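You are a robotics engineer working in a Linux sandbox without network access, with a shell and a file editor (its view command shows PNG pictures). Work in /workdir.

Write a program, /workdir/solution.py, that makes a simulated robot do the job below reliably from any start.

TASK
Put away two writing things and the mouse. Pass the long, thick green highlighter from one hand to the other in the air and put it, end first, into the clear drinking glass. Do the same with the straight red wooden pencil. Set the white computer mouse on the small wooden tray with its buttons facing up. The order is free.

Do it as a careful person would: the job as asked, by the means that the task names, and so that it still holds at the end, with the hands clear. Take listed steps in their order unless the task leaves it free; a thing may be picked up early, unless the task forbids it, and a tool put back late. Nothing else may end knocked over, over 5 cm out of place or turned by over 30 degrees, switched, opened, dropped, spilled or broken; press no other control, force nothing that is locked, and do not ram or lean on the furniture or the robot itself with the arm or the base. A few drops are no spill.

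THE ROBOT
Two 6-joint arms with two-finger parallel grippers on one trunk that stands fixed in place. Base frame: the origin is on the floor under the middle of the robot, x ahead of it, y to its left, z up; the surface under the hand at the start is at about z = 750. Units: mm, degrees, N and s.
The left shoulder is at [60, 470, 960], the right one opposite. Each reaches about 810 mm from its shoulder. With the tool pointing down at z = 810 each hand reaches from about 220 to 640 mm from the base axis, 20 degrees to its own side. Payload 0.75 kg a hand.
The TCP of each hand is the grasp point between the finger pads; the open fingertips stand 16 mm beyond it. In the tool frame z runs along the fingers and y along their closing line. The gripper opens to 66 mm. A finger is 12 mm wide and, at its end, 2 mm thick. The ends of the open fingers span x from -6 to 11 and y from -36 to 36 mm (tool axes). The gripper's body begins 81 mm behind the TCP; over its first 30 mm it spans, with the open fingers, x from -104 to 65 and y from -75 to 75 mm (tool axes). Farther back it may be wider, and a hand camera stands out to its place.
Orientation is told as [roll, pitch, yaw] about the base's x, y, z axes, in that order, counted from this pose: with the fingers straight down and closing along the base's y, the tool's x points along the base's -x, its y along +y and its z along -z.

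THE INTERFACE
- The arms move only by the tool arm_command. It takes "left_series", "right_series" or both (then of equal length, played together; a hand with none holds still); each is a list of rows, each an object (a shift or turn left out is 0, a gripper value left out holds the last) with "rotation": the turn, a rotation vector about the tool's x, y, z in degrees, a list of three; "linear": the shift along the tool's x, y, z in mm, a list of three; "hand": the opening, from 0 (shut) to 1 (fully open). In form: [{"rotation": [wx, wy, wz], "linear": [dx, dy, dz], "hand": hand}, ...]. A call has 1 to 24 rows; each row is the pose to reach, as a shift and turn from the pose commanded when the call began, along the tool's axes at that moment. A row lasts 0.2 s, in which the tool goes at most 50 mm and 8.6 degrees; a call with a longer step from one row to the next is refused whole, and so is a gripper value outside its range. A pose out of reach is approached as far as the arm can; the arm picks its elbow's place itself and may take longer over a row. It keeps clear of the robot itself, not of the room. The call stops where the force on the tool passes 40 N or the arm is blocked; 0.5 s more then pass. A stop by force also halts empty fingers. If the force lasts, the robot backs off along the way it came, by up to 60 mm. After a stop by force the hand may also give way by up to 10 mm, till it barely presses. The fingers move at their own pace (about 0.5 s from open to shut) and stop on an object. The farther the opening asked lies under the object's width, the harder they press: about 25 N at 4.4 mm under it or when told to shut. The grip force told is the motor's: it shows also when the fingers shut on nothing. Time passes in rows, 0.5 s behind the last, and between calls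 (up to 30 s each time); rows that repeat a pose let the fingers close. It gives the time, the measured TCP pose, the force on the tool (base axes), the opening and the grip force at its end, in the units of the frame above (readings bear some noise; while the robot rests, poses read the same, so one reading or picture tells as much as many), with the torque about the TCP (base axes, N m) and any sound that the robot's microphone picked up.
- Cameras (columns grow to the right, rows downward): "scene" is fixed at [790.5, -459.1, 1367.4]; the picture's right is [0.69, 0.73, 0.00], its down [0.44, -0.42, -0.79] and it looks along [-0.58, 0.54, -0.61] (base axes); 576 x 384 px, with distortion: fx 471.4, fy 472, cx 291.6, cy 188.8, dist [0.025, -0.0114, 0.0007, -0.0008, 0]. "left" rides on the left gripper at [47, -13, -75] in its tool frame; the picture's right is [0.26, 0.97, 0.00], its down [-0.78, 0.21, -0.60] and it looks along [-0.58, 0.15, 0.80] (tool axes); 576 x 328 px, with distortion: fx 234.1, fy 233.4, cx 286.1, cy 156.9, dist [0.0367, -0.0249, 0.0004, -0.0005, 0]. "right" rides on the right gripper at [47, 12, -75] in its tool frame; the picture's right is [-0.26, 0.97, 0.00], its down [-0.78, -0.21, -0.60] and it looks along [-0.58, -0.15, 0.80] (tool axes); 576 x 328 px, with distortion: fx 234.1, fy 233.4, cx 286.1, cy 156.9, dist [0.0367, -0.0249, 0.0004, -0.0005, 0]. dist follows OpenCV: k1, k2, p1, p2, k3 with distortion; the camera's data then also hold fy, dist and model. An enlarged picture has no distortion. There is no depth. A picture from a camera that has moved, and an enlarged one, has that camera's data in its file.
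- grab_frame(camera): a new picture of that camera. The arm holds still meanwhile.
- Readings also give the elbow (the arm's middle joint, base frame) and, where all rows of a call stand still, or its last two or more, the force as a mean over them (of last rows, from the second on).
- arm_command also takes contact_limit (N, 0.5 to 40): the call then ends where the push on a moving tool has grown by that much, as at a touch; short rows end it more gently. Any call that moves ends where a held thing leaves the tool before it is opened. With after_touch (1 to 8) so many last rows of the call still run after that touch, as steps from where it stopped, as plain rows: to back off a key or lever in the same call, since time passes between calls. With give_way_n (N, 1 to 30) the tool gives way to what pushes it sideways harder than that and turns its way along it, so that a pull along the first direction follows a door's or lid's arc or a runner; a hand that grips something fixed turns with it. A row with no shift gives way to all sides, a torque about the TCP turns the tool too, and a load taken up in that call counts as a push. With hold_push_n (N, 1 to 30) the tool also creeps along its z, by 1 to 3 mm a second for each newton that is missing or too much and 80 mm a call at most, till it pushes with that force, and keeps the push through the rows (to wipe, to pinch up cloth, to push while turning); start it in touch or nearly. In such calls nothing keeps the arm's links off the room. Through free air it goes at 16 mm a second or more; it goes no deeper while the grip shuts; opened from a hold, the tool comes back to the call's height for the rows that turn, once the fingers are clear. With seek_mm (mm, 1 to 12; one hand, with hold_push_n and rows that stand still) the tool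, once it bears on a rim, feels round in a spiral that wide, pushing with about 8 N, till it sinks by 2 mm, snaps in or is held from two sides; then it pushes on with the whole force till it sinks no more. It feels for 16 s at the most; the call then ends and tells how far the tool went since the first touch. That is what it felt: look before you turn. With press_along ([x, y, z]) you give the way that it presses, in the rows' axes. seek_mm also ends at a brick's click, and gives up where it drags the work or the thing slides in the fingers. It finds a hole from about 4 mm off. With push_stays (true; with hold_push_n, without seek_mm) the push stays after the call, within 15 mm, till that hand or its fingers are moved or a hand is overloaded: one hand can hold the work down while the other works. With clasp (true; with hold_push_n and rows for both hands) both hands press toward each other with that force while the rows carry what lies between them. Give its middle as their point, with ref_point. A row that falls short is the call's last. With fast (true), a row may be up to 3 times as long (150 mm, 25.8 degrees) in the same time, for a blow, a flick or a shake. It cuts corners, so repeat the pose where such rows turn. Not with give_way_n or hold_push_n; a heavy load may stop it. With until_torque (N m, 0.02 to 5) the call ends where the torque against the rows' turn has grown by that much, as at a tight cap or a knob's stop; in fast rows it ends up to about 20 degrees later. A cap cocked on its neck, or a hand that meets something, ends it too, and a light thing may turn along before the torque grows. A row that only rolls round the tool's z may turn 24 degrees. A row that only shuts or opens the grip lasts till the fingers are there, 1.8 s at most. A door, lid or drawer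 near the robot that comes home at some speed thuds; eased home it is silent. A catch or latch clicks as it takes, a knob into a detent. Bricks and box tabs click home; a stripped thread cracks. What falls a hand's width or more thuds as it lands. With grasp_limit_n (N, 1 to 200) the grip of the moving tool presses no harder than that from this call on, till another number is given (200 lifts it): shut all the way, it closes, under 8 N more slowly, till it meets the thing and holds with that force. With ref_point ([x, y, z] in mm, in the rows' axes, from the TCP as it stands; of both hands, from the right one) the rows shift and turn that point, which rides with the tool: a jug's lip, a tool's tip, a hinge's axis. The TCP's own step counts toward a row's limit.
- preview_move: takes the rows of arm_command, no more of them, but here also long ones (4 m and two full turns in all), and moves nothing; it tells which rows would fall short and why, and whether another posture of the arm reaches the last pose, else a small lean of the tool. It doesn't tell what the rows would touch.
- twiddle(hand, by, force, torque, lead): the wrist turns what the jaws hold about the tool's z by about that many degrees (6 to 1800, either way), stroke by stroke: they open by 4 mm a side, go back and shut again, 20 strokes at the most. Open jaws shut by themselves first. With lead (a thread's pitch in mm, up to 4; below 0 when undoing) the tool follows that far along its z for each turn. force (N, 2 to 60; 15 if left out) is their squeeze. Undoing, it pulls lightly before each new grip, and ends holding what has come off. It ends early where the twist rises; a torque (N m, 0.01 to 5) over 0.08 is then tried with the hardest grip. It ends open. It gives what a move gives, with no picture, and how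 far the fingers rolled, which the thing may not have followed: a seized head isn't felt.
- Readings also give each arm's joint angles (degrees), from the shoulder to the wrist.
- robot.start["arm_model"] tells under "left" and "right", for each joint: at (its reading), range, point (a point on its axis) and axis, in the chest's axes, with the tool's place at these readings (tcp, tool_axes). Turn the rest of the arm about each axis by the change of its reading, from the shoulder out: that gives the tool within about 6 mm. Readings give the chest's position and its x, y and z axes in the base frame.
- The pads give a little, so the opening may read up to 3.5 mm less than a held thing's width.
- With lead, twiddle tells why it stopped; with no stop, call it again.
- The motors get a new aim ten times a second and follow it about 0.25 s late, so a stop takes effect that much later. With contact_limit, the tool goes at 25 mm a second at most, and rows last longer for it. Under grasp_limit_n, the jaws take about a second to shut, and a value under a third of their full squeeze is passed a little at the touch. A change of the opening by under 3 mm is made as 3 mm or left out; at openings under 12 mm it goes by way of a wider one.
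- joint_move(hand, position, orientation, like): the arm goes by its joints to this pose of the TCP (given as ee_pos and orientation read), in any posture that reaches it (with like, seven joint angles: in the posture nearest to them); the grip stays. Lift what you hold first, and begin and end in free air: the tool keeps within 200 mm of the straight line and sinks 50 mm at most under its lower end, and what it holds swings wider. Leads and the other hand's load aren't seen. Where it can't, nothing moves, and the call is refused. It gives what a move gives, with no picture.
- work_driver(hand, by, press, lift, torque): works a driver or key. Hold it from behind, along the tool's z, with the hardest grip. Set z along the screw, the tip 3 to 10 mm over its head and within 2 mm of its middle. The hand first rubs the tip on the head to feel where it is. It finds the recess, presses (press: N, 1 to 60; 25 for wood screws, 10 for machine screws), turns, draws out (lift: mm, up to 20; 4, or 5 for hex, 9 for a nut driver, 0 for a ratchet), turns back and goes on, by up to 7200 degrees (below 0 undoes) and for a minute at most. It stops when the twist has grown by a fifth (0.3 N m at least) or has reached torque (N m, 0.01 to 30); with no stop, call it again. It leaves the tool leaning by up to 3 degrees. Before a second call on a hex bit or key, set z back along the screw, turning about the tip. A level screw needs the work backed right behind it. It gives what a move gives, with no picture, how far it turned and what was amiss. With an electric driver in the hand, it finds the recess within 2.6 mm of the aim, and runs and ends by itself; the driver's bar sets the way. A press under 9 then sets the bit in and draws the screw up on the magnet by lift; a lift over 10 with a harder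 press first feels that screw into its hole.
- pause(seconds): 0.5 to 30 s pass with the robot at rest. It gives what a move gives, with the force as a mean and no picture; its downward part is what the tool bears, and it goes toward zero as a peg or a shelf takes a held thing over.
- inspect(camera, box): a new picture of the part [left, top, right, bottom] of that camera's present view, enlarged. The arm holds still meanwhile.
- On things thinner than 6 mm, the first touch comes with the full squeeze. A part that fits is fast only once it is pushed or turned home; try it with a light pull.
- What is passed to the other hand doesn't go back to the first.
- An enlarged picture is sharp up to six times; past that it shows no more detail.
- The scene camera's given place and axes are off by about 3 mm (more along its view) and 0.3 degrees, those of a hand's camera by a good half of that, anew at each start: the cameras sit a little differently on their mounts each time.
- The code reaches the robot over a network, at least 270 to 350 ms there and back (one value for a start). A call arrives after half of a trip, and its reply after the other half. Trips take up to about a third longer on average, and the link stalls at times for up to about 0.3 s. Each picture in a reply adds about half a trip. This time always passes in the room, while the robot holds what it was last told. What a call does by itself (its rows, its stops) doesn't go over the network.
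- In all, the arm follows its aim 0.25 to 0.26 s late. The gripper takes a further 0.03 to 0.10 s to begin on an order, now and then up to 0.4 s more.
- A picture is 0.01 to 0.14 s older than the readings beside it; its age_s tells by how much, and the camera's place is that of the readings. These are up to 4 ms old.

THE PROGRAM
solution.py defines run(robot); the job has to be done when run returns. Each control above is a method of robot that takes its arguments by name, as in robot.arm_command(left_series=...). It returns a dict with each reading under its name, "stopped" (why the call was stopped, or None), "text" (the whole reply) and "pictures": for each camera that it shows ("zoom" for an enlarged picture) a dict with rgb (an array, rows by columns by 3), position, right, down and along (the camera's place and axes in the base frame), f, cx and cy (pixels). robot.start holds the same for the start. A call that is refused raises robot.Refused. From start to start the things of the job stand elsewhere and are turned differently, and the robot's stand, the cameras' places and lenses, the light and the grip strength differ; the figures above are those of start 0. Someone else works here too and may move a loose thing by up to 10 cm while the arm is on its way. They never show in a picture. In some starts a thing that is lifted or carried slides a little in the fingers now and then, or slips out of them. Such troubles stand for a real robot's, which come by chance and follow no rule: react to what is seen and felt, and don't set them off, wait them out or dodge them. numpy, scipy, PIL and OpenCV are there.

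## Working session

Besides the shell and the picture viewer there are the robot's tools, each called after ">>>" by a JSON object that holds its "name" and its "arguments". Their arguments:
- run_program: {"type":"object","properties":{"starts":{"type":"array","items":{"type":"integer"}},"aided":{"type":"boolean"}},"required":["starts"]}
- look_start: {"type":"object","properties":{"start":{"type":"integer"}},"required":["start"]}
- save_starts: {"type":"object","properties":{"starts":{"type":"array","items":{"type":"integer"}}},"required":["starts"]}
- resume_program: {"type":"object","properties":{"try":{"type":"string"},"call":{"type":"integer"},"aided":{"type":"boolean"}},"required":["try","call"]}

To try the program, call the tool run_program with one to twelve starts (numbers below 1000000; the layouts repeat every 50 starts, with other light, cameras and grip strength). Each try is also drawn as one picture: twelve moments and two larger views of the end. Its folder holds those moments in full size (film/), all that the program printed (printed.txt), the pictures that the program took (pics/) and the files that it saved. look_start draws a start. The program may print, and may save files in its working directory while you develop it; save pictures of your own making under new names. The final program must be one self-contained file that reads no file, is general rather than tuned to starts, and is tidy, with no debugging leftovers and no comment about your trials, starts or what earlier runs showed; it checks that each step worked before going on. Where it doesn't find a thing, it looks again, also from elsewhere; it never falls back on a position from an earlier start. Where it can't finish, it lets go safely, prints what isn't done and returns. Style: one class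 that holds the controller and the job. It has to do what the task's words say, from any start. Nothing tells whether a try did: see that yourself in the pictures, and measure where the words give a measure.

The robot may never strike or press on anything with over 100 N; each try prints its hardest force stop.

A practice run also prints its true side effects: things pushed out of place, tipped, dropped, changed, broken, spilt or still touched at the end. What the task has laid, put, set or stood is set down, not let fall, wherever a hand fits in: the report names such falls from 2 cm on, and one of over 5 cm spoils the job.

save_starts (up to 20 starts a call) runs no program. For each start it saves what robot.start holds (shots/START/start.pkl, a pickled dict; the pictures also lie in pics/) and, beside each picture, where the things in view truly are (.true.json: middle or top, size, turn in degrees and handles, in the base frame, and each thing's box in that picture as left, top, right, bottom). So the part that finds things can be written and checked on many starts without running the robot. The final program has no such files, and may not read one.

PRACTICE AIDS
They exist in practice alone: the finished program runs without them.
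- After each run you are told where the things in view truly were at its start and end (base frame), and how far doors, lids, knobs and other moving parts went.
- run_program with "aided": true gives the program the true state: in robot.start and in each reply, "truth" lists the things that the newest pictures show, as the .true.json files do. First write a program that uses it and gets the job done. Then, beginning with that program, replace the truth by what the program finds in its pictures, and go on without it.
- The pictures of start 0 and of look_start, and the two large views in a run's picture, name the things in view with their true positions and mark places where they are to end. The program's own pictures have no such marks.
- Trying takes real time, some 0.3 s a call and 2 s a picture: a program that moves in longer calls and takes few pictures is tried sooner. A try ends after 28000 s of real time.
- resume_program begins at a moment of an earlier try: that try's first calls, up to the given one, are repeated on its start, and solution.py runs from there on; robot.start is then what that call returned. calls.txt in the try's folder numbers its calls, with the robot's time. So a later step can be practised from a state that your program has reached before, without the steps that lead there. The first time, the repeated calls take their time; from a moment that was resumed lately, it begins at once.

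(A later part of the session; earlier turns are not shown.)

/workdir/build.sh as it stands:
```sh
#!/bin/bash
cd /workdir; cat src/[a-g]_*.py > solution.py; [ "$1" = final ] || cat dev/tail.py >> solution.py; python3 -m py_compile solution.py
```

View /workdir/runs/050_start654/film.png

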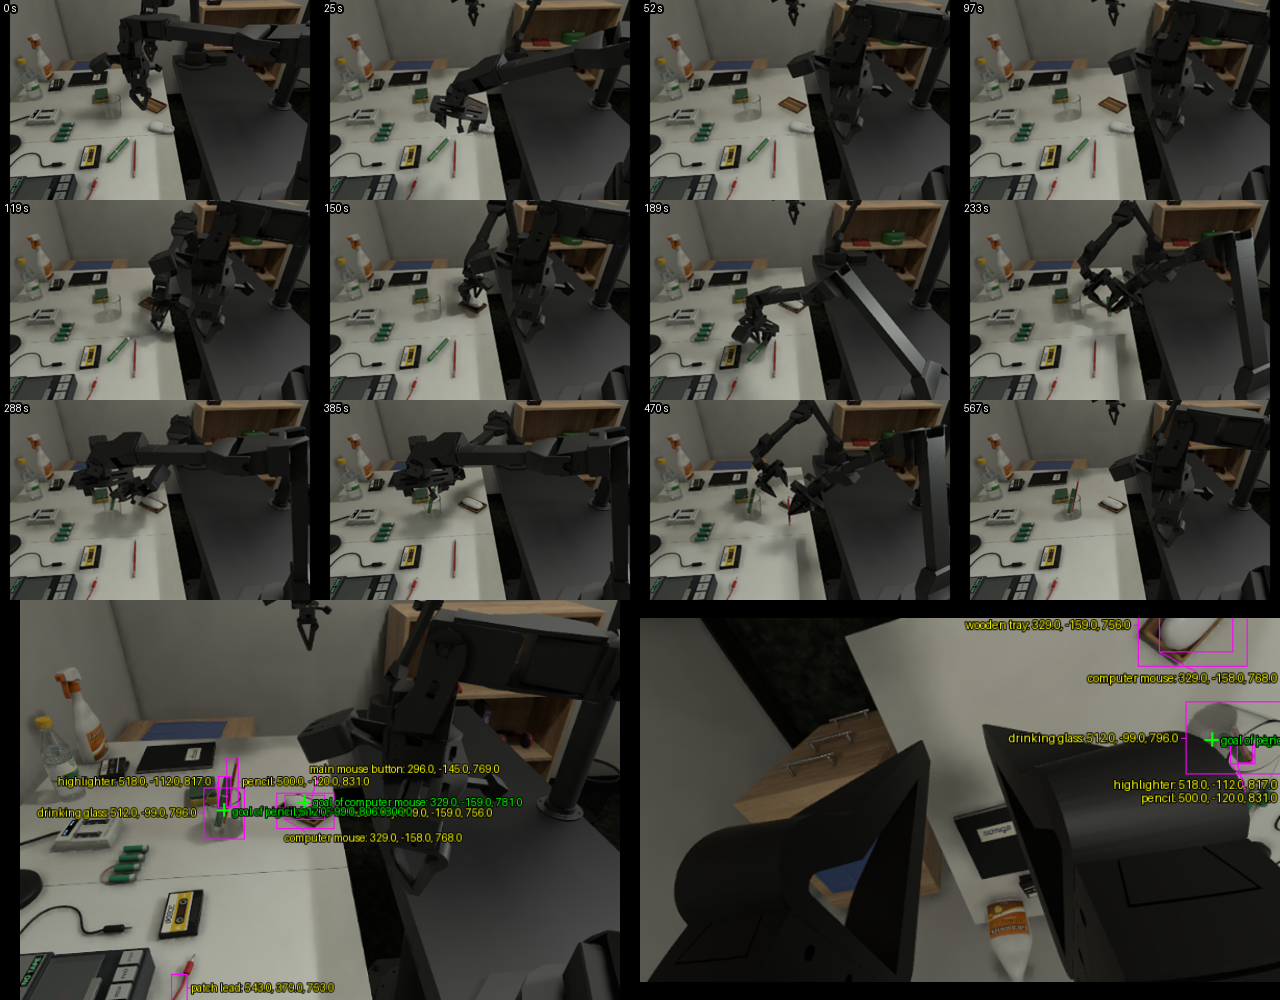

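```bash
cd /workdir && awk -F'[][ ]' '$2>=138 && $2<=206' runs/050_start654/dbg.txt | cut -c1-220 | head -120; ls runs/050_start654 | head -5; ls runs/050_start654 | grep fit_1[45]
```

```text
[139 280s] slide right [460.2 -71.1 963.6] miss [-0.8 -0.4 -1.8] [ 0.3  0.3 -0.1] q [ 63  46  58 -61  87 102] w 15.8 F [0.7, 1.4, -6.8] cpu 0.0
[142 280s]   see left sur 0 glas 0.73[ 0.1  0.1 -0.1] high 0.96[ 0.7 -0.5  0.3] mous 0.91[-0.   0.1  0.1] tray 0.96[-0.   0.   0.1]
[142 280s]      held high [35.5  0.3 38.3] ang -135.5 
[142 280s]   see scene sur 0 mous 0.98[-0. -0.  0.] tray 1.00[-0. -0. -0.]
[142 280s]   see right sur 2 high 0.99[-0.8 -0.1  0.5]
[142 280s]      held high [34.7  0.3 38.8] ang -135.8 
[144 288s] slide right [485.1 -85.2 880.6] miss [0.  0.8 1.3] [-0.1 -0.2  0. ] q [ 60  53  61 -64  80 110] w 15.6 F [-6.9, -13.3, -1.5] cpu 0.0
[147 288s]   see left sur 0 glas 0.60 REJ high 0.93[-0.  -0.1 -0.5]
[147 288s]      held high [34.4  0.4 38.4] ang -136.1 
[147 288s]   see scene sur 1 high 1.00[ 0.3  0.  -0.2] mous 1.00[-0. -0.  0.] tray 1.00[-0. -0. -0.]
[147 288s]      held high [34.5  0.6 38.7] ang -136.0 
[147 288s]   see right sur 0 high 0.97[ 0.  -0.2  0.6]
[147 288s]      held high [34.6  0.4 39.3] ang -136.0 
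[151 291s]   see left sur 1 glas 0.60 REJ high 0.92[-0.2 -0.1 -0.1]
[151 291s]      held high [34.6  0.4 39.3] ang -136.1 
[151 291s]   see scene sur 0 high 1.00[ 0. -0.  0.] mous 1.00[ 0. -0.  0.] tray 1.00[ 0. -0.  0.]
[151 291s]      held high [34.6  0.4 39.3] ang -136.1 
[151 291s]   see right sur 0 high 0.97[-0.  -0.   0.1]
[151 291s]      held high [34.6  0.4 39.4] ang -136.1 
[152 295s]   !! verify [] the glass is not where it was expected
[153 299s] slide right [455.4 -69.8 975.6] miss [-0.7  0.7  0.1] [-0.1  0.4  0.3] q [ 63  45  57 -60  88 100] w 15.6 F [1.4, -0.4, -9.0] cpu 0.0
[153 299s]   !! insert ['highlighter'] the glass is not where it was expected
[154 302s] slide left [ 463.7  164.1 1062.7] miss [ 1.6  1.2 -0.3] [-0.1  0.3 -0. ] q [ 28  13  81  28  64 -59] w 65.8 F [0.1, -0.2, -8.7] cpu 0.0
[155 307s] travel left [ 232.3  389.4 1080. ] miss [-0.4  1.2 -1.7] [-0.1  0.2 -0.3] q [ 26 -32 116  -3  96  -1] w 65.8 F [10.9, -6.3, 6.8] cpu 0.1
[155 307s] DONE recover ['highlighter'] cpu 0
[156 307s]   see scene sur 2 glas 0.88[-0.  -0.5 -0. ] high 1.00[-0.8  0.3 -0.3] mous 0.84[0.1 0.1 0. ] tray 1.00[0.1 0.1 0. ]
[156 307s]      held high [34.6  0.4 39.2] ang -136.1 
[156 307s] DONE find ['glass'] cpu 0
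[157 310s] travel right [453.9 -67.2 982.5] miss [-0.6  0.6 -1.6] [ 0.3  0.6 -0.3] q [ 63  46  55 -61  90  99] w 15.6 F [-10.6, -23.6, -1.1] cpu 0.0
[159 316s] travel left [ 469.1  136.1 1017.4] miss [ 1.1 -1.6  0.9] [-0.1  0.   0.4] q [ 31  17  82  28  57 -59] w 65.8 F [-14.9, 8.9, -3.1] cpu 0.1
[162 316s]   see left sur 2 glas 0.78[ 0.   1.1 -0.1] high 0.97[-0.2  0.3 -0.3] mous 0.96[-0.2  1.1  0.5] tray 0.98[-0.2  1.1  0.5]
[162 316s]      held high [34.4  0.3 38.7] ang -135.6 
[162 316s]   see scene sur 0 mous 0.96[ 0. -0. -0.] tray 1.00[ 0.  0. -0.]
[162 316s]   see right sur 0 high 1.00[ 0.1 -0.2  0.6]
[162 316s]      held high [34.5  0.2 39.3] ang -135.7 
[165 324s] slide right [459.8 -70.1 963.7] miss [-0.8  0.2  1. ] [-0.2  0.4  0.1] q [ 63  46  58 -61  87 102] w 15.6 F [-0.8, -0.1, -7.3] cpu 0.0
[168 324s]   see left sur 0 glas 0.75[ 0.1 -0.  -0.2] high 0.96[ 0.7 -0.8  0.3] mous 0.94[-0.1 -0.1  0. ] tray 0.96[-0.1 -0.1 -0. ]
[168 324s]      held high [35.4  0.1 38.9] ang -135.6 
[168 324s]   see scene sur 0 mous 0.95[-0. -0.  0.] tray 1.00[-0. -0. -0.]
[168 324s]   see right sur 1 high 0.99[-0.8 -0.   0.3]
[168 324s]      held high [34.6  0.1 39.2] ang -136.0 
[170 332s] slide right [484.9 -84.3 880.7] miss [-0.1  0.4 -0.8] [ 0.1  0.2 -0. ] q [ 60  53  61 -63  81 110] w 15.6 F [1.5, 0.5, -7.2] cpu 0.0
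[173 332s]   see left sur 0 glas 0.58 REJ high 0.95[ 0.1 -0.2 -0.3]
[173 332s]      held high [34.6  0.1 38.9] ang -136.1 
[173 332s]   see scene sur 1 high 1.00[ 0.4 -0.  -0.2] mous 1.00[-0. -0. -0.] tray 1.00[-0. -0. -0.]
[173 332s]      held high [34.6  0.3 39.2] ang -135.9 
[173 332s]   see right sur 0 high 0.97[-0.1 -0.1  0.2]
[173 332s]      held high [34.5  0.2 39.4] ang -135.9 
[177 335s]   see left sur 0 glas 0.60 REJ high 0.95[-0.  -0.1 -0. ]
[177 335s]      held high [34.5  0.2 39.4] ang -135.9 
[177 335s]   see scene sur 0 high 1.00[ 0.  0. -0.] mous 1.00[-0.  0.  0.] tray 1.00[-0.  0.  0.]
[177 335s]      held high [34.5  0.2 39.4] ang -136.0 
[177 335s]   see right sur 0 high 0.96[-0.  -0.   0.1]
[177 335s]      held high [34.5  0.2 39.4] ang -136.0 
[178 339s]   !! verify [] the glass is not where it was expected
[179 343s] slide right [453.1 -65.8 981.2] miss [-0.6  1.2  0. ] [-0.1  0.3  0.2] q [ 64  46  55 -61  90  99] w 15.6 F [5.9, 7.0, -6.9] cpu 0.0
[179 343s]   !! insert ['highlighter'] the glass is not where it was expected
[180 346s] slide left [ 464.1  164.1 1062.4] miss [0.3 1.4 1. ] [-0.3  0.1  0.1] q [ 28  12  81  28  63 -59] w 65.8 F [1.2, -2.5, -8.1] cpu 0.0
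[181 351s] travel left [ 232.3  389.4 1080. ] miss [-0.2  0.3 -1.9] [-0.3  0.5 -0.4] q [ 26 -31 115  -3  96   0] w 65.8 F [11.7, -3.8, 5.9] cpu 0.1
[181 351s] DONE recover ['highlighter'] cpu 0
[182 351s]   see scene sur 1 glas 0.88[-0.2 -0.7 -0. ] high 0.12 REJ mous 0.86[ 0. -0.  0.] tray 1.00[-0. -0. -0.]
[182 351s] DONE find ['glass'] cpu 0
[183 356s] travel right [ 478.3 -151.7  984.9] miss [-1.5  0.5 -1.3] [0.  0.4 0. ] q [ 50  34  63 -36  85 119] w 15.6 F [16.1, 21.4, 1.5] cpu 0.0
[185 362s] travel left [ 468.9  136.3 1017.4] miss [ 1.3 -0.7  1.5] [-0.2  0.1  0.3] q [ 31  17  82  28  57 -59] w 65.8 F [-15.8, 8.9, -3.5] cpu 0.1
[188 362s]   see left sur 1 glas 0.79[0.  0.8 0.1] high 1.00[ 3.  -0.5 -1.1] mous 0.94[0.  0.4 0.3] tray 1.00[0.  0.3 0.3]
[188 362s]      held high [37.5  0.1 38.1] ang -138.7 
[188 362s]   see scene sur 0 mous 1.00[ 0. -0.  0.]
[188 362s]   see right sur 0 high 0.91[0.3 0.2 0. ]
[188 362s]      held high [37.8  0.3 38.1] ang -138.4 
[189 366s] slide right [ 482.2 -147.   967.1] miss [ 0.   1.4 -0.3] [0.4 0.1 0.3] q [ 51  37  61 -38  86 121] w 15.6 F [-14.2, -18.1, -3.7] cpu 0.0
[192 366s]   see left sur 0 glas 0.77[ 0.5 -0.1 -0.3] high 0.98[-0.2 -0.1  0. ] mous 1.00[ 0.1 -0.1  0.1] tray 0.98[ 0.1 -0.1  0. ]
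[192 366s]      held high [37.6  0.2 38.1] ang -138.9 
[192 366s]   see scene sur 0 mous 0.97[-0. -0.  0.]
[192 366s]   see right sur 0 high 0.92[0.3 0.1 0.2]
[192 366s]      held high [37.8  0.3 38.4] ang -138.7 
[194 374s] slide right [ 496.1 -121.   884.3] miss [-0.7 -1.  -0.9] [ 0.3 -0.1 -0.3] q [ 51  49  57 -38  82 126] w 15.6 F [18.1, 23.2, -4.1] cpu 0.0
[197 374s]   see left sur 0 glas 0.66[ 0.2 -0.1 -0.3] high 0.96[ 0.4  0.1 -0.3] mous 0.99[ 0. -0.  0.] tray 0.98[ 0.  -0.1 -0. ]
[197 374s]      held high [38.3  0.4 38.2] ang -140.1 
[197 374s]   see scene sur 0 high 1.00[-0.1  0.1 -0. ] mous 0.98[ 0. -0.  0.] tray 1.00[-0.  0. -0.]
[197 374s]      held high [38.4  0.4 38.1] ang -140.3 
[197 374s]   see right sur 1 glas 0.83[-0.4 -0.5  0. ] high 0.99[-0.1 -0.1 -0.3] tray 1.00[-0.3 -0.2  0.2]
[197 374s]      held high [38.2  0.3 37.8] ang -139.8 
[198 378s] slide right [ 497.4 -117.   872.9] miss [-1.   1.1  1.2] [0.1 0.2 0.4] q [ 52  51  54 -39  82 127] w 15.6 F [-10.2, -14.4, 3.3] cpu 0.0
[199 380s] grip right 31 -> 30.8 0.1
[200 382s] slide right [469.4 -90.7 912.6] miss [-1.7  0.6  1.9] [-0.1  0.5  0.3] q [ 56  50  49 -38  90 126] w 30.8 F [0.0, -1.8, -7.7] cpu 0.0
[201 382s]   see left sur 0 glas 0.67[-0.2  0.3 -0. ] mous 0.95[-0.1  0.   0. ] tray 0.98[-0.1  0.   0. ]
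[201 382s]   adopt highlighter left True HOME [ 521.8 -100.1  818.7] sup 0.00 (array([ 516.2, -113.2,  817.6]), [-0.24, -0.56, 0.79])
[201 382s] DONE check_home ['highlighter', 'left'] cpu 1
[201 382s] DONE insert ['highlighter'] cpu 4
[202 382s]   see scene sur 0 high 1.00[-0.   0.1  0.1] mous 0.95[ 0. -0.  0.] tray 1.00[ 0. -0. -0.]
[205 392s] travel left [ 232.3  389.4 1080. ] miss [-0.1  1.6 -1.6] [-0.3  0.3 -0.5] q [ 26 -32 115  -3  96  -1] w 65.8 F [10.4, -3.8, 6.0] cpu 0.1
calls.txt
dbg.txt
film
film.png
fit_004.jpg
fit_142.jpg
fit_147.jpg
fit_151.jpg
fit_156.jpg
```

View /workdir/runs/050_start654/fit_147.jpg

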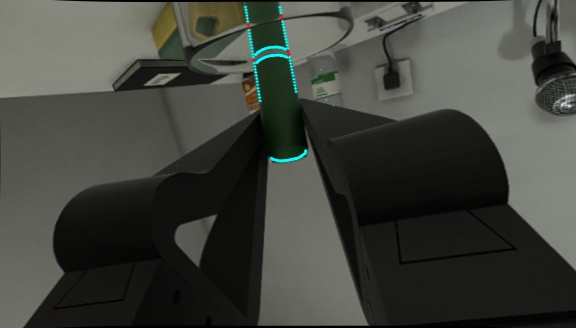

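```bash
cd /workdir && grep -l "glass is not where" runs/0[34-5]*/printed.txt | wc -l; for r in 033 034 035 036 037 043 044 045 046 049 050; do grep -H "glass is not where" runs/${r}_*/printed.txt; done | sort | uniq -c; ls runs/050_start654/pics | sed -n '1,3p'; ls runs/050_start654/pics | grep -E '^14[4-8]'
```

```text
7
      1 runs/033_start427/printed.txt:the glass is not where it was expected
      1 runs/035_start427/printed.txt:the glass is not where it was expected
      2 runs/044_start520/printed.txt:the glass is not where it was expected
      2 runs/050_start654/printed.txt:the glass is not where it was expected
000_left.json
000_left.png
000_right.json
144_left.json
144_left.png
```

```bash
cd /workdir && ls runs/050_start654/pics | grep -E '^14[4-8]' ; python3 - <<'E'
import cv2,glob
f=sorted(glob.glob('runs/050_start654/pics/14[5-7]_*.png'))
print(f)
im=cv2.imread([x for x in f if 'left' in x][0])
cv2.imwrite('/tmp/v.png',cv2.resize(im,None,fx=2,fy=2,interpolation=cv2.INTER_CUBIC))
E
```

```text
144_left.json
144_left.png
[]Traceback (most recent call last):
  File "<stdin>", line 4, in <module>
IndexError: list index out of range
```

View /tmp/v.png

```text
The path /tmp/v.png does not exist. Please provide a valid path.
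```

```bash
cd /workdir && ls runs/050_start654/pics | wc -l; ls runs/050_start654/pics | grep png | tr '\n' ' '; sed -n '143,150p' runs/050_start654/calls.txt | cut -c1-150
```

```text
264
000_left.png 000_right.png 000_scene.png 003_scene.png 004_zoom.png 005_zoom.png 006_zoom.png 007_zoom.png 008_zoom.png 011_left.png 014_left.png 017_left.png 021_left.png 025_left.png 028_left.png 032_right.png 035_right.png 038_right.png 042_right.png 046_right.png 049_right.png 052_zoom.png 053_zoom.png 054_zoom.png 055_zoom.png 056_zoom.png 057_scene.png 059_right.png 060_zoom.png 062_zoom.png 066_right.png 074_right.png 078_right.png 084_right.png 085_zoom.png 088_right.png 089_zoom.png 093_right.png 094_zoom.png 100_right.png 101_zoom.png 102_zoom.png 108_left.png 113_left.png 118_left.png 123_left.png 124_zoom.png 125_scene.png 130_left.png 131_zoom.png 134_right.png 136_left.png 139_right.png 140_left.png 143_right.png 144_left.png 153_left.png 154_right.png 163_left.png 164_zoom.png 165_right.png 170_left.png 171_zoom.png 172_right.png 175_left.png 177_zoom.png 178_right.png 180_left.png 181_zoom.png 182_right.png 188_zoom.png 192_left.png 193_zoom.png 194_right.png 199_left.png 200_zoom.png 201_right.png 204_left.png 205_zoom.png 206_right.png 208_left.png 209_zoom.png 210_right.png 216_zoom.png 221_left.png 222_zoom.png 223_right.png 225_left.png 226_zoom.png 227_right.png 230_left.png 231_zoom.png 232_right.png 237_left.png 238_zoom.png 239_scene.png 244_zoom.png 245_zoom.png 248_left.png 250_left.png 255_zoom.png 256_zoom.png 257_scene.png 258_zoom.png 260_left.png 264_left.png 268_left.png 274_left.png 275_zoom.png 279_left.png 280_zoom.png 284_right.png 285_left.png 288_right.png 289_left.png 294_right.png 295_left.png 304_left.png 305_right.png 314_left.png 315_zoom.png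 316_right.png 321_left.png 322_zoom.png 323_right.png 325_left.png 326_zoom.png 327_right.png 331_left.png 337_zoom.png 338_zoom.png 339_zoom.png 143 285.9 s arm_command
144 287.7 s arm_command
145 288.0 s grab_frame
146 288.5 s inspect
147 289.0 s grab_frame
148 291.1 s pause
149 291.4 s grab_frame
150 291.9 s inspect
```

```bash
cd /workdir && python3 - <<'E'
import cv2,numpy as np
ims=[cv2.imread('runs/050_start654/pics/%s.png'%n) for n in ('175_left','180_left')]
cv2.imwrite('/tmp/v.png',np.vstack([cv2.resize(im,None,fx=1.6,fy=1.6,interpolation=cv2.INTER_CUBIC) for im in ims]))
E
```

```text
(no output)
```

View /tmp/v.png

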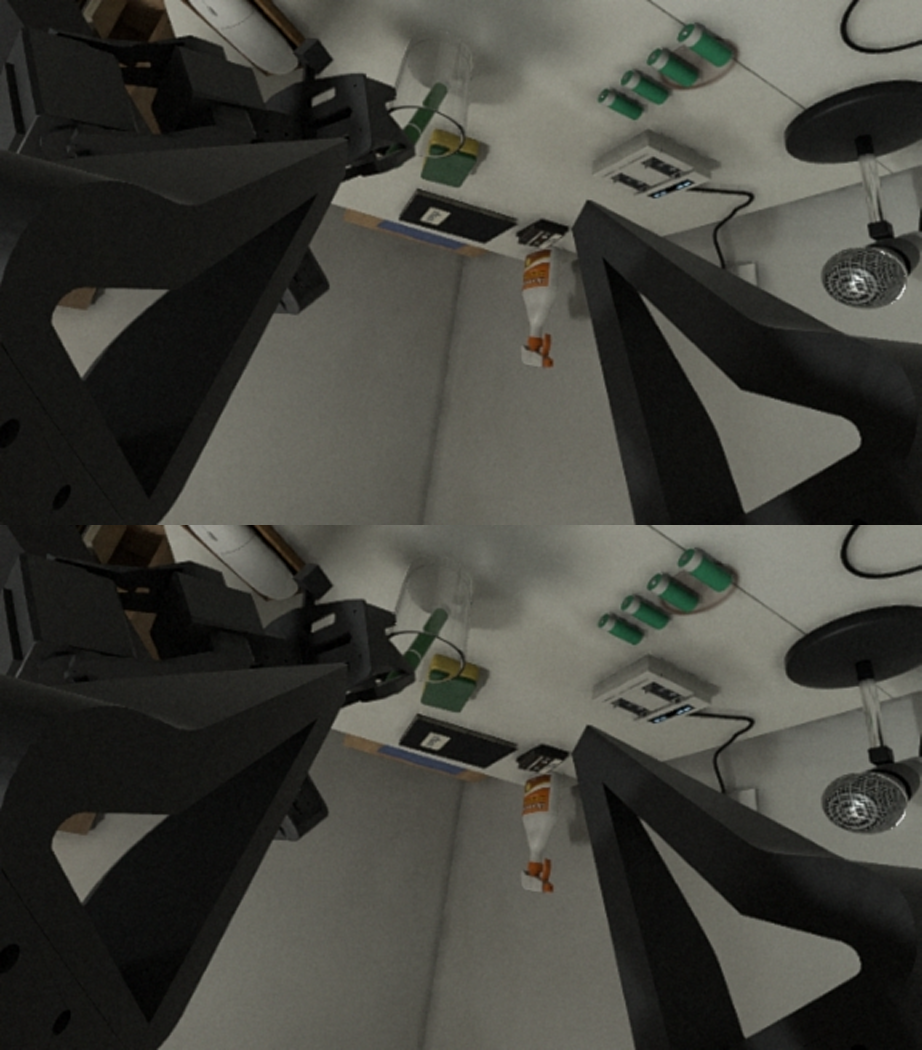

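```bash
cd /workdir && ./build.sh final && awk 'length>120' solution.py | wc -l && grep -nE "open\(|pickle|truth|dbg|imwrite|TODO|start[0-9]" solution.py; tail -4 solution.py; md5sum solution.py; cp solution.py dev/final_050.py
```

```text
0


def run(robot):
    DeskTidier(robot).work()
6fbc1c78215421aa96c4331267b6f225  solution.py
```

>>> {"name": "run_program", "arguments": {"starts": [40,41,42,43,44,45,46,47,48,49]}}

```text
start 40: the program ran to its end; ended at 456 s after 229 calls; force stops 0; side effects: none; picture: runs/051_start40/film.png
truly, at the start (base frame, mm): highlighter middle [411.0, 172.0, 758.0], turned -108.0 degrees; drinking glass middle [455.0, -37.0, 796.0], turned 136.0 degrees; pencil middle [314.0, 231.0, 754.0], turned -69.0 degrees; computer mouse middle [304.0, -51.0, 761.0], turned -85.0 degrees; wooden tray middle [384.0, -241.0, 756.0], turned 92.0 degrees; menu mouse button middle [338.0, -62.0, 761.0], slid to -0.0 (shut 0.0, open 1.0); main mouse button middle [335.0, -35.0, 761.0], slid to -0.0 (shut 0.0, open 1.0); cassette middle [565.0, 150.0, 756.0], turned -87.0 degrees
truly, at the end (base frame, mm): highlighter middle [464.0, -50.0, 820.0], turned -62.0 degrees; drinking glass middle [455.0, -37.0, 796.0], turned 136.0 degrees; pencil middle [437.0, -19.0, 833.0], turned 112.0 degrees; computer mouse middle [388.0, -239.0, 768.0], turned -1.0 degrees; wooden tray middle [387.0, -239.0, 756.0], turned 92.0 degrees; scroll wheel middle [389.0, -210.0, 772.0], turned to -0.0 degrees (shut 0.0, open 360.0); main mouse button middle [375.0, -206.0, 770.0], slid to -0.0 (shut 0.0, open 1.0); menu mouse button middle [402.0, -206.0, 769.0], slid to -0.0 (shut 0.0, open 1.0); patch lead middle [543.0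, 379.0, 753.0]; recorder rewind key middle [605.0, 330.0, 806.0], slid to -0.0 (shut 0.0, open 3.0); recorder forward key middle [605.0, 303.0, 806.0], slid to -0.0 (shut 0.0, open 3.0)
truly, parts that move: menu mouse button slides from 0 (shut) to 1 (open) mm: -0 at the start, -0 to -0 on the way, -0 at the end; main mouse button slides from 0 (shut) to 1 (open) mm: -0 at the start, -0 to -0 on the way, -0 at the end; recorder play key slides from 0 (shut) to 3 (open) mm: -0 at the start, -0 to -0 on the way, -0 at the end; recorder rewind key slides from 0 (shut) to 3 (open) mm: -0 at the start, -0 to -0 on the way, -0 at the end; recorder forward key slides from 0 (shut) to 3 (open) mm: -0 at the start, -0 to -0 on the way, -0 at the end; scroll wheel turns from 0 (shut) to 360 (open) degrees: -0 at the start, -0 to -0 on the way, -0 at the end; recorder stop key slides from 0 (shut) to 3 (open) mm: -0 at the start, -0 to -0 on the way, -0 at the end; recorder record key slides from 0 (shut) to 3 (open) mm: -0 at the start, -0 to -0 on the way, -0 at the end
All three things are put away.

start 41: the program ran to its end; ended at 471 s after 231 calls; force stops 0; side effects: none; picture: runs/051_start41/film.png
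truly, at the start (base frame, mm): highlighter middle [444.0, 277.0, 758.0], turned -10.0 degrees; drinking glass middle [516.0, 77.0, 796.0], turned -18.0 degrees; pencil middle [289.0, 330.0, 754.0], turned 122.0 degrees; computer mouse middle [347.0, 38.0, 761.0], turned -143.0 degrees; wooden tray middle [333.0, -159.0, 756.0], turned 145.0 degrees; menu mouse button middle [356.0, 4.0, 761.0], slid to -0.0 (shut 0.0, open 1.0); scroll wheel middle [364.0, 16.0, 763.0], turned to -0.0 degrees (shut 0.0, open 360.0); main mouse button middle [377.0, 20.0, 761.0], slid to -0.0 (shut 0.0, open 1.0); sponge middle [590.0, -200.0, 766.0]; patch lead plug middle [531.0, 307.0, 755.0], turned -11.0 degrees; recorder stop key middle [605.0, 326.0, 806.0], slid to -0.0 (shut 0.0, open 3.0); recorder forward key middle [605.0, 353.0, 806.0], slid to -0.0 (shut 0.0, open 3.0); recorder rewind key middle [605.0, 380.0, 806.0], slid to -0.0 (shut 0.0, open 3.0); cassette middle [565.0, 200.0, 756.0], turned -87.0 degrees; recorder play key middle [605.0, 407.0, 806.0], slid to -0.0 (shut 0.0, open 3.0)
truly, at the end (base frame, mm): highlighter middle [515.0, 62.0, 819.0], turned -98.0 degrees; drinking glass middle [516.0, 77.0, 796.0], turned -18.0 degrees; pencil middle [497.0, 62.0, 832.0], turned 61.0 degrees; computer mouse middle [333.0, -157.0, 768.0], turned 55.0 degrees; wooden tray middle [332.0, -159.0, 756.0], turned 145.0 degrees; patch lead plug middle [531.0, 307.0, 755.0], turned -11.0 degrees; main mouse button middle [299.0, -149.0, 769.0], slid to -0.0 (shut 0.0, open 1.0)
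truly, parts that move: menu mouse button slides from 0 (shut) to 1 (open) mm: -0 at the start, -0 to -0 on the way, -0 at the end; scroll wheel turns from 0 (shut) to 360 (open) degrees: -0 at the start, -0 to -0 on the way, -0 at the end; main mouse button slides from 0 (shut) to 1 (open) mm: -0 at the start, -0 to -0 on the way, -0 at the end; recorder stop key slides from 0 (shut) to 3 (open) mm: -0 at the start, -0 to -0 on the way, -0 at the end; recorder forward key slides from 0 (shut) to 3 (open) mm: -0 at the start, -0 to -0 on the way, -0 at the end; recorder rewind key slides from 0 (shut) to 3 (open) mm: -0 at the start, -0 to -0 on the way, -0 at the end; recorder play key slides from 0 (shut) to 3 (open) mm: -0 at the start, -0 to -0 on the way, -0 at the end; recorder record key slides from 0 (shut) to 3 (open) mm: -0 at the start, -0 to -0 on the way, -0 at the end
All three things are put away.

start 42: the program ran to its end; ended at 467 s after 238 calls; force stops 0; side effects: none; picture: runs/051_start42/film.png
truly, at the start (base frame, mm): highlighter middle [506.0, 51.0, 758.0], turned 173.0 degrees; drinking glass middle [498.0, -95.0, 796.0], turned -159.0 degrees; pencil middle [375.0, 147.0, 754.0], turned -66.0 degrees; computer mouse middle [350.0, -30.0, 761.0], turned -90.0 degrees; wooden tray middle [379.0, -150.0, 756.0], turned -101.0 degrees; main mouse button middle [383.0, -17.0, 761.0], slid to -0.0 (shut 0.0, open 1.0); scroll wheel middle [378.0, -30.0, 763.0], turned to -0.0 degrees (shut 0.0, open 360.0); menu mouse button middle [383.0, -43.0, 761.0], slid to -0.0 (shut 0.0, open 1.0); cassette middle [565.0, 150.0, 756.0], turned -87.0 degrees; patch lead plug middle [531.0, 257.0, 755.0], turned -11.0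 degrees; recorder stop key middle [605.0, 276.0, 806.0], slid to -0.0 (shut 0.0, open 3.0); recorder forward key middle [605.0, 303.0, 806.0], slid to -0.0 (shut 0.0, open 3.0); recorder rewind key middle [605.0, 330.0, 806.0], slid to -0.0 (shut 0.0, open 3.0); recorder play key middle [605.0, 357.0, 806.0], slid to -0.0 (shut 0.0, open 3.0); patch lead middle [543.0, 379.0, 753.0]; recorder record key middle [605.0, 384.0, 806.0], slid to -0.0 (shut 0.0, open 3.0)
truly, at the end (base frame, mm): highlighter middle [492.0, -88.0, 816.0], turned -21.0 degrees; drinking glass middle [498.0, -95.0, 796.0], turned -159.0 degrees; pencil middle [523.0, -99.0, 832.0], turned 13.0 degrees; computer mouse middle [379.0, -151.0, 768.0], turned -11.0 degrees; wooden tray middle [379.0, -150.0, 756.0], turned -101.0 degrees; menu mouse button middle [398.0, -121.0, 769.0], slid to -0.0 (shut 0.0, open 1.0); scroll wheel middle [384.0, -123.0, 771.0], turned to -0.0 degrees (shut 0.0, open 360.0); main mouse button middle [372.0, -116.0, 769.0], slid to -0.0 (shut 0.0, open 1.0); sponge middle [590.0, -250.0, 766.0]; rechargeable battery middle [700.0, -40.0, 757.0], turned -90.0 degrees; rechargeable battery middle [700.0, -10.0, 757.0], turned -90.0 degrees; rechargeable battery middle [700.0, 20.0, 757.0], turned -90.0 degrees; rechargeable battery middle [700.0, 50.0, 757.0], turned -90.0 degrees; right spring contact middle [785.0, -124.0, 776.0], slid to -0.0 (shut 0.0, open 3.0); cassette middle [565.0, 150.0, 756.0], turned -87.0 degrees; left spring contact middle [785.0, -76.0, 776.0], slid to -0.0 (shut 0.0, open 3.0)
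truly, parts that move: main mouse button slides from 0 (shut) to 1 (open) mm: -0 at the start, -0 to -0 on the way, -0 at the end; scroll wheel turns from 0 (shut) to 360 (open) degrees: -0 at the start, -0 to -0 on the way, -0 at the end; menu mouse button slides from 0 (shut) to 1 (open) mm: -0 at the start, -0 to -0 on the way, -0 at the end; recorder stop key slides from 0 (shut) to 3 (open) mm: -0 at the start, -0 to -0 on the way, -0 at the end; recorder forward key slides from 0 (shut) to 3 (open) mm: -0 at the start, -0 to -0 on the way, -0 at the end; recorder rewind key slides from 0 (shut) to 3 (open) mm: -0 at the start, -0 to -0 on the way, -0 at the end; recorder play key slides from 0 (shut) to 3 (open) mm: -0 at the start, -0 to -0 on the way, -0 at the end; recorder record key slides from 0 (shut) to 3 (open) mm: -0 at the start, -0 to -0 on the way, -0 at the end
the pencil is not where it was expected
All three things are put away.

start 43: the program ran to its end; ended at 450 s after 227 calls; force stops 0; side effects: none; picture: runs/051_start43/film.png
truly, at the start (base frame, mm): highlighter middle [437.0, 150.0, 758.0], turned 135.0 degrees; drinking glass middle [468.0, -162.0, 796.0], turned -84.0 degrees; pencil middle [329.0, 245.0, 754.0], turned -167.0 degrees; computer mouse middle [443.0, -18.0, 761.0], turned -7.0 degrees; wooden tray middle [321.0, -124.0, 756.0], turned -63.0 degrees; main mouse button middle [434.0, 16.0, 761.0], slid to -0.0 (shut 0.0, open 1.0); menu mouse button middle [460.0, 13.0, 761.0], slid to -0.0 (shut 0.0, open 1.0)
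truly, at the end (base frame, mm): highlighter middle [471.0, -147.0, 819.0], turned -92.0 degrees; drinking glass middle [468.0, -162.0, 796.0], turned -84.0 degrees; pencil middle [474.0, -185.0, 831.0], turned 125.0 degrees; computer mouse middle [323.0, -122.0, 768.0], turned -153.0 degrees; wooden tray middle [323.0, -123.0, 756.0], turned -64.0 degrees; patch lead plug middle [547.0, 448.0, 755.0], turned -171.0 degrees; usb stick middle [571.0, 533.0, 754.0], turned -70.0 degrees; recorder record key middle [605.0, 334.0, 806.0], slid to -0.0 (shut 0.0, open 3.0); patch lead middle [543.0, 329.0, 753.0]; recorder play key middle [605.0, 307.0, 806.0], slid to -0.0 (shut 0.0, open 3.0); menu mouse button middle [326.0, -158.0, 769.0], slid to -0.0 (shut 0.0, open 1.0)
truly, parts that move: main mouse button slides from 0 (shut) to 1 (open) mm: -0 at the start, -0 to -0 on the way, -0 at the end; menu mouse button slides from 0 (shut) to 1 (open) mm: -0 at the start, -0 to -0 on the way, -0 at the end; recorder record key slides from 0 (shut) to 3 (open) mm: -0 at the start, -0 to -0 on the way, -0 at the end; recorder play key slides from 0 (shut) to 3 (open) mm: -0 at the start, -0 to -0 on the way, -0 at the end; scroll wheel turns from 0 (shut) to 360 (open) degrees: -0 at the start, -0 to -0 on the way, -0 at the end; recorder stop key slides from 0 (shut) to 3 (open) mm: -0 at the start, -0 to -0 on the way, -0 at the end; recorder forward key slides from 0 (shut) to 3 (open) mm: -0 at the start, -0 to -0 on the way, -0 at the end; recorder rewind key slides from 0 (shut) to 3 (open) mm: -0 at the start, -0 to -0 on the way, -0 at the end
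All three things are put away.

start 44: the program ran to its end; ended at 449 s after 234 calls; force stops 0; side effects: none; picture: runs/051_start44/film.png
truly, at the start (base frame, mm): highlighter middle [514.0, 216.0, 758.0], turned 84.0 degrees; drinking glass middle [512.0, -124.0, 796.0], turned -86.0 degrees; pencil middle [433.0, 306.0, 754.0], turned -60.0 degrees; computer mouse middle [370.0, -5.0, 761.0], turned 32.0 degrees; wooden tray middle [380.0, -193.0, 756.0], turned -142.0 degrees; main mouse button middle [342.0, 16.0, 761.0], slid to -0.0 (shut 0.0, open 1.0); menu mouse button middle [364.0, 30.0, 761.0], slid to -0.0 (shut 0.0, open 1.0)
truly, at the end (base frame, mm): highlighter middle [500.0, -114.0, 819.0], turned 149.0 degrees; drinking glass middle [512.0, -124.0, 796.0], turned -86.0 degrees; pencil middle [488.0, -121.0, 832.0], turned 155.0 degrees; computer mouse middle [379.0, -193.0, 768.0], turned -52.0 degrees; wooden tray middle [380.0, -193.0, 756.0], turned -142.0 degrees; menu mouse button middle [414.0, -183.0, 770.0], slid to -0.0 (shut 0.0, open 1.0); scroll wheel middle [402.0, -175.0, 771.0], turned to -0.0 degrees (shut 0.0, open 360.0); patch lead plug middle [597.0, 498.0, 755.0], turned -171.0 degrees; main mouse button middle [397.0, -162.0, 768.0], slid to -0.0 (shut 0.0, open 1.0); patch lead middle [593.0, 379.0, 753.0]
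truly, parts that move: main mouse button slides from 0 (shut) to 1 (open) mm: -0 at the start, -0 to -0 on the way, -0 at the end; menu mouse button slides from 0 (shut) to 1 (open) mm: -0 at the start, -0 to -0 on the way, -0 at the end; recorder stop key slides from 0 (shut) to 3 (open) mm: -0 at the start, -0 to -0 on the way, -0 at the end; recorder forward key slides from 0 (shut) to 3 (open) mm: -0 at the start, -0 to -0 on the way, -0 at the end; recorder rewind key slides from 0 (shut) to 3 (open) mm: -0 at the start, -0 to -0 on the way, -0 at the end; recorder play key slides from 0 (shut) to 3 (open) mm: -0 at the start, -0 to -0 on the way, -0 at the end; recorder record key slides from 0 (shut) to 3 (open) mm: -0 at the start, -0 to -0 on the way, -0 at the end; recorder lid turns from 0 (shut) to 95 (open) degrees: -0 at the start, -0 to -0 on the way, -0 at the end
All three things are put away.

start 45: the program ran to its end; ended at 498 s after 237 calls; force stops 0; side effects: none; picture: runs/051_start45/film.png
truly, at the start (base frame, mm): highlighter middle [394.0, 77.0, 758.0], turned -117.0 degrees; drinking glass middle [427.0, -85.0, 796.0], turned 98.0 degrees; pencil middle [270.0, 296.0, 754.0], turned 136.0 degrees; computer mouse middle [248.0, -80.0, 761.0], turned -92.0 degrees; wooden tray middle [289.0, -193.0, 756.0], turned -87.0 degrees; scroll wheel middle [276.0, -81.0, 763.0], turned to -0.0 degrees (shut 0.0, open 360.0); menu mouse button middle [280.0, -95.0, 761.0], slid to -0.0 (shut 0.0, open 1.0); main mouse button middle [281.0, -68.0, 761.0], slid to -0.0 (shut 0.0, open 1.0); cassette middle [515.0, 150.0, 756.0], turned -87.0 degrees; patch lead plug middle [481.0, 257.0, 755.0], turned -11.0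 degrees; sponge middle [540.0, -250.0, 766.0]; recorder stop key middle [555.0, 276.0, 806.0], slid to -0.0 (shut 0.0, open 3.0); recorder forward key middle [555.0, 303.0, 806.0], slid to -0.0 (shut 0.0, open 3.0)
truly, at the end (base frame, mm): highlighter middle [421.0, -79.0, 816.0], turned 156.0 degrees; drinking glass middle [427.0, -85.0, 796.0], turned 98.0 degrees; pencil middle [438.0, -106.0, 831.0], turned 135.0 degrees; computer mouse middle [290.0, -193.0, 768.0], turned -177.0 degrees; wooden tray middle [289.0, -193.0, 756.0], turned -87.0 degrees; menu mouse button middle [278.0, -226.0, 770.0], slid to -0.0 (shut 0.0, open 1.0); main mouse button middle [305.0, -225.0, 768.0], slid to -0.0 (shut 0.0, open 1.0); scroll wheel middle [292.0, -221.0, 771.0], turned to -0.0 degrees (shut 0.0, open 360.0); sponge middle [540.0, -250.0, 766.0]
truly, parts that move: scroll wheel turns from 0 (shut) to 360 (open) degrees: -0 at the start, -0 to -0 on the way, -0 at the end; menu mouse button slides from 0 (shut) to 1 (open) mm: -0 at the start, -0 to -0 on the way, -0 at the end; main mouse button slides from 0 (shut) to 1 (open) mm: -0 at the start, -0 to -0 on the way, -0 at the end; recorder stop key slides from 0 (shut) to 3 (open) mm: -0 at the start, -0 to -0 on the way, -0 at the end; recorder forward key slides from 0 (shut) to 3 (open) mm: -0 at the start, -0 to -0 on the way, -0 at the end; recorder rewind key slides from 0 (shut) to 3 (open) mm: -0 at the start, -0 to -0 on the way, -0 at the end; recorder play key slides from 0 (shut) to 3 (open) mm: -0 at the start, -0 to -0 on the way, -0 at the end; recorder record key slides from 0 (shut) to 3 (open) mm: -0 at the start, -0 to -0 on the way, -0 at the end
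All three things are put away.

start 46: the program ran to its end; ended at 445 s after 235 calls; force stops 0; side effects: none; picture: runs/051_start46/film.png
truly, at the start (base frame, mm): highlighter middle [445.0, 186.0, 758.0], turned -26.0 degrees; drinking glass middle [491.0, -189.0, 796.0], turned 88.0 degrees; pencil middle [280.0, 115.0, 754.0], turned -93.0 degrees; computer mouse middle [430.0, -33.0, 761.0], turned 53.0 degrees; wooden tray middle [334.0, -193.0, 756.0], turned -41.0 degrees; main mouse button middle [396.0, -24.0, 761.0], slid to -0.0 (shut 0.0, open 1.0); scroll wheel middle [408.0, -16.0, 763.0], turned to -0.0 degrees (shut 0.0, open 360.0); menu mouse button middle [412.0, -3.0, 761.0], slid to -0.0 (shut 0.0, open 1.0); cassette middle [565.0, 150.0, 756.0], turned -87.0 degrees; patch lead plug middle [531.0, 257.0, 755.0], turned -11.0 degrees; sponge middle [590.0, -250.0, 766.0]; recorder stop key middle [605.0, 276.0, 806.0], slid to -0.0 (shut 0.0, open 3.0); recorder forward key middle [605.0, 303.0, 806.0], slid to -0.0 (shut 0.0, open 3.0); recorder rewind key middle [605.0, 330.0, 806.0], slid to -0.0 (shut 0.0, open 3.0); recorder play key middle [605.0, 357.0, 806.0], slid to -0.0 (shut 0.0, open 3.0); microphone plug middle [676.0, 175.0, 756.0], turned -90.0 degrees
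truly, at the end (base frame, mm): highlighter middle [500.0, -177.0, 819.0], turned 64.0 degrees; drinking glass middle [491.0, -189.0, 796.0], turned 89.0 degrees; pencil middle [487.0, -214.0, 832.0], turned -79.0 degrees; computer mouse middle [333.0, -193.0, 768.0], turned 48.0 degrees; wooden tray middle [333.0, -192.0, 756.0], turned -41.0 degrees; scroll wheel middle [312.0, -174.0, 771.0], turned to -0.0 degrees (shut 0.0, open 360.0); menu mouse button middle [317.0, -161.0, 769.0], slid to -0.0 (shut 0.0, open 1.0); main mouse button middle [300.0, -181.0, 769.0], slid to -0.0 (shut 0.0, open 1.0); sponge middle [590.0, -250.0, 766.0]; rechargeable battery middle [700.0, -40.0, 757.0], turned -90.0 degrees; notebook cover middle [700.0, -470.0, 762.0], turned to -0.0 degrees (shut 0.0, open 178.0); patch lead middle [543.0, 379.0, 753.0]; recorder record key middle [605.0, 384.0, 806.0], slid to -0.0 (shut 0.0, open 3.0); notebook middle [700.0, -470.0, 755.0], turned 94.0 degrees; rechargeable battery middle [700.0, -10.0, 757.0], turned -90.0 degrees; recorder play key middle [605.0, 357.0, 806.0], slid to -0.0 (shut 0.0, open 3.0)
truly, parts that move: main mouse button slides from 0 (shut) to 1 (open) mm: -0 at the start, -0 to -0 on the way, -0 at the end; scroll wheel turns from 0 (shut) to 360 (open) degrees: -0 at the start, -0 to -0 on the way, -0 at the end; menu mouse button slides from 0 (shut) to 1 (open) mm: -0 at the start, -0 to -0 on the way, -0 at the end; recorder stop key slides from 0 (shut) to 3 (open) mm: -0 at the start, -0 to -0 on the way, -0 at the end; recorder forward key slides from 0 (shut) to 3 (open) mm: -0 at the start, -0 to -0 on the way, -0 at the end; recorder rewind key slides from 0 (shut) to 3 (open) mm: -0 at the start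, -0 to -0 on the way, -0 at the end; recorder play key slides from 0 (shut) to 3 (open) mm: -0 at the start, -0 to -0 on the way, -0 at the end; recorder record key slides from 0 (shut) to 3 (open) mm: -0 at the start, -0 to -0 on the way, -0 at the end
the highlighter is not where it was expected
All three things are put away.

start 47: the program ran to its end; ended at 490 s after 256 calls; force stops 0; side effects: none; picture: runs/051_start47/film.png
truly, at the start (base frame, mm): highlighter middle [472.0, 196.0, 758.0], turned -102.0 degrees; drinking glass middle [532.0, -163.0, 796.0], turned -4.0 degrees; pencil middle [344.0, 47.0, 754.0], turned 119.0 degrees; computer mouse middle [447.0, 39.0, 761.0], turned -3.0 degrees; wooden tray middle [381.0, -226.0, 756.0], turned -43.0 degrees; main mouse button middle [435.0, 72.0, 761.0], slid to -0.0 (shut 0.0, open 1.0); menu mouse button middle [462.0, 71.0, 761.0], slid to -0.0 (shut 0.0, open 1.0)
truly, at the end (base frame, mm): highlighter middle [543.0, -155.0, 819.0], turned 30.0 degrees; drinking glass middle [532.0, -163.0, 796.0], turned -4.0 degrees; pencil middle [515.0, -181.0, 832.0], turned 22.0 degrees; computer mouse middle [381.0, -229.0, 768.0], turned 47.0 degrees; wooden tray middle [381.0, -228.0, 756.0], turned -44.0 degrees; main mouse button middle [347.0, -217.0, 769.0], slid to -0.0 (shut 0.0, open 1.0); scroll wheel middle [360.0, -210.0, 771.0], turned to 0.0 degrees (shut 0.0, open 360.0); menu mouse button middle [365.0, -197.0, 770.0], slid to -0.0 (shut 0.0, open 1.0); patch lead plug middle [597.0, 448.0, 755.0], turned -171.0 degrees
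truly, parts that move: main mouse button slides from 0 (shut) to 1 (open) mm: -0 at the start, -0 to -0 on the way, -0 at the end; menu mouse button slides from 0 (shut) to 1 (open) mm: -0 at the start, -0 to -0 on the way, -0 at the end; scroll wheel turns from 0 (shut) to 360 (open) degrees: -0 at the start, -0 to -0 on the way, 0 at the end; recorder stop key slides from 0 (shut) to 3 (open) mm: -0 at the start, -0 to -0 on the way, -0 at the end; recorder forward key slides from 0 (shut) to 3 (open) mm: -0 at the start, -0 to -0 on the way, -0 at the end; recorder rewind key slides from 0 (shut) to 3 (open) mm: -0 at the start, -0 to -0 on the way, -0 at the end; recorder play key slides from 0 (shut) to 3 (open) mm: -0 at the start, -0 to -0 on the way, -0 at the end; recorder record key slides from 0 (shut) to 3 (open) mm: -0 at the start, -0 to -0 on the way, -0 at the end
the mouse has left the right hand
All three things are put away.

start 48: the program ran to its end; ended at 502 s after 251 calls; force stops 0; side effects: none; picture: runs/051_start48/film.png
truly, at the start (base frame, mm): highlighter middle [448.0, 324.0, 758.0], turned -9.0 degrees; drinking glass middle [477.0, -36.0, 796.0], turned 16.0 degrees; pencil middle [458.0, 186.0, 754.0], turned 56.0 degrees; computer mouse middle [321.0, 17.0, 761.0], turned 26.0 degrees; wooden tray middle [383.0, -201.0, 756.0], turned -131.0 degrees; main mouse button middle [295.0, 40.0, 761.0], slid to -0.0 (shut 0.0, open 1.0); menu mouse button middle [319.0, 52.0, 761.0], slid to -0.0 (shut 0.0, open 1.0); sponge middle [590.0, -250.0, 766.0]; cassette middle [565.0, 150.0, 756.0], turned -87.0 degrees; patch lead plug middle [531.0, 257.0, 755.0], turned -11.0 degrees; recorder stop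 key middle [605.0, 276.0, 806.0], slid to -0.0 (shut 0.0, open 3.0); recorder forward key middle [605.0, 303.0, 806.0], slid to -0.0 (shut 0.0, open 3.0); rechargeable battery middle [700.0, -40.0, 757.0], turned -90.0 degrees; rechargeable battery middle [700.0, -10.0, 757.0], turned -90.0 degrees
truly, at the end (base frame, mm): highlighter middle [483.0, -41.0, 816.0], turned -31.0 degrees; drinking glass middle [477.0, -36.0, 796.0], turned 16.0 degrees; pencil middle [458.0, -19.0, 833.0], turned 162.0 degrees; computer mouse middle [383.0, -202.0, 768.0], turned -42.0 degrees; wooden tray middle [383.0, -202.0, 756.0], turned -131.0 degrees; patch lead middle [543.0, 379.0, 753.0]; recorder record key middle [605.0, 384.0, 806.0], slid to -0.0 (shut 0.0, open 3.0); recorder play key middle [605.0, 357.0, 806.0], slid to -0.0 (shut 0.0, open 3.0); recorder rewind key middle [605.0, 330.0, 806.0], slid to -0.0 (shut 0.0, open 3.0); scroll wheel middle [401.0, -181.0, 771.0], turned to -0.0 degrees (shut 0.0, open 360.0); recorder forward key middle [605.0, 303.0, 806.0], slid to -0.0 (shut 0.0, open 3.0); menu mouse button middle [414.0, -186.0, 770.0], slid to -0.0 (shut 0.0, open 1.0); patch lead plug middle [531.0, 257.0, 755.0], turned -11.0 degrees; main mouse button middle [395.0, -168.0, 768.0], slid to -0.0 (shut 0.0, open 1.0)
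truly, parts that move: main mouse button slides from 0 (shut) to 1 (open) mm: -0 at the start, -0 to -0 on the way, -0 at the end; menu mouse button slides from 0 (shut) to 1 (open) mm: -0 at the start, -0 to -0 on the way, -0 at the end; recorder stop key slides from 0 (shut) to 3 (open) mm: -0 at the start, -0 to -0 on the way, -0 at the end; recorder forward key slides from 0 (shut) to 3 (open) mm: -0 at the start, -0 to -0 on the way, -0 at the end; recorder record key slides from 0 (shut) to 3 (open) mm: -0 at the start, -0 to -0 on the way, -0 at the end; recorder play key slides from 0 (shut) to 3 (open) mm: -0 at the start, -0 to -0 on the way, -0 at the end; recorder rewind key slides from 0 (shut) to 3 (open) mm: -0 at the start, -0 to -0 on the way, -0 at the end; recorder lid turns from 0 (shut) to 95 (open) degrees: -0 at the start, -0 to -0 on the way, -0 at the end
the mouse has left the right hand
All three things are put away.

start 49: the program ran to its end; ended at 462 s after 233 calls; force stops 0; side effects: none; picture: runs/051_start49/film.png
truly, at the start (base frame, mm): highlighter middle [396.0, 274.0, 758.0], turned 80.0 degrees; drinking glass middle [503.0, -9.0, 796.0], turned -45.0 degrees; pencil middle [402.0, 133.0, 754.0], turned 5.0 degrees; computer mouse middle [334.0, 7.0, 761.0], turned -107.0 degrees; wooden tray middle [370.0, -147.0, 756.0], turned -114.0 degrees; menu mouse button middle [361.0, -15.0, 761.0], slid to -0.0 (shut 0.0, open 1.0); scroll wheel middle [361.0, -1.0, 763.0], turned to -0.0 degrees (shut 0.0, open 360.0); main mouse button middle [369.0, 10.0, 761.0], slid to -0.0 (shut 0.0, open 1.0); patch lead plug middle [531.0, 307.0, 755.0], turned -11.0 degrees; recorder stop key middle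 [605.0, 326.0, 806.0], slid to -0.0 (shut 0.0, open 3.0); cassette middle [565.0, 200.0, 756.0], turned -87.0 degrees; recorder forward key middle [605.0, 353.0, 806.0], slid to -0.0 (shut 0.0, open 3.0); recorder rewind key middle [605.0, 380.0, 806.0], slid to -0.0 (shut 0.0, open 3.0); recorder play key middle [605.0, 407.0, 806.0], slid to -0.0 (shut 0.0, open 3.0); patch lead middle [543.0, 429.0, 753.0]; sponge middle [590.0, -200.0, 766.0]
truly, at the end (base frame, mm): highlighter middle [501.0, -24.0, 819.0], turned -98.0 degrees; drinking glass middle [503.0, -9.0, 796.0], turned -45.0 degrees; pencil middle [513.0, -33.0, 833.0], turned -90.0 degrees; computer mouse middle [372.0, -147.0, 768.0], turned -24.0 degrees; wooden tray middle [371.0, -147.0, 756.0], turned -114.0 degrees
truly, parts that move: menu mouse button slides from 0 (shut) to 1 (open) mm: -0 at the start, -0 to -0 on the way, -0 at the end; scroll wheel turns from 0 (shut) to 360 (open) degrees: -0 at the start, -0 to -0 on the way, -0 at the end; main mouse button slides from 0 (shut) to 1 (open) mm: -0 at the start, -0 to -0 on the way, -0 at the end; recorder stop key slides from 0 (shut) to 3 (open) mm: -0 at the start, -0 to -0 on the way, -0 at the end; recorder forward key slides from 0 (shut) to 3 (open) mm: -0 at the start, -0 to -0 on the way, -0 at the end; recorder rewind key slides from 0 (shut) to 3 (open) mm: -0 at the start, -0 to -0 on the way, -0 at the end; recorder play key slides from 0 (shut) to 3 (open) mm: -0 at the start, -0 to -0 on the way, -0 at the end; recorder record key slides from 0 (shut) to 3 (open) mm: -0 at the start, -0 to -0 on the way, -0 at the end
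All three things are put away.
```

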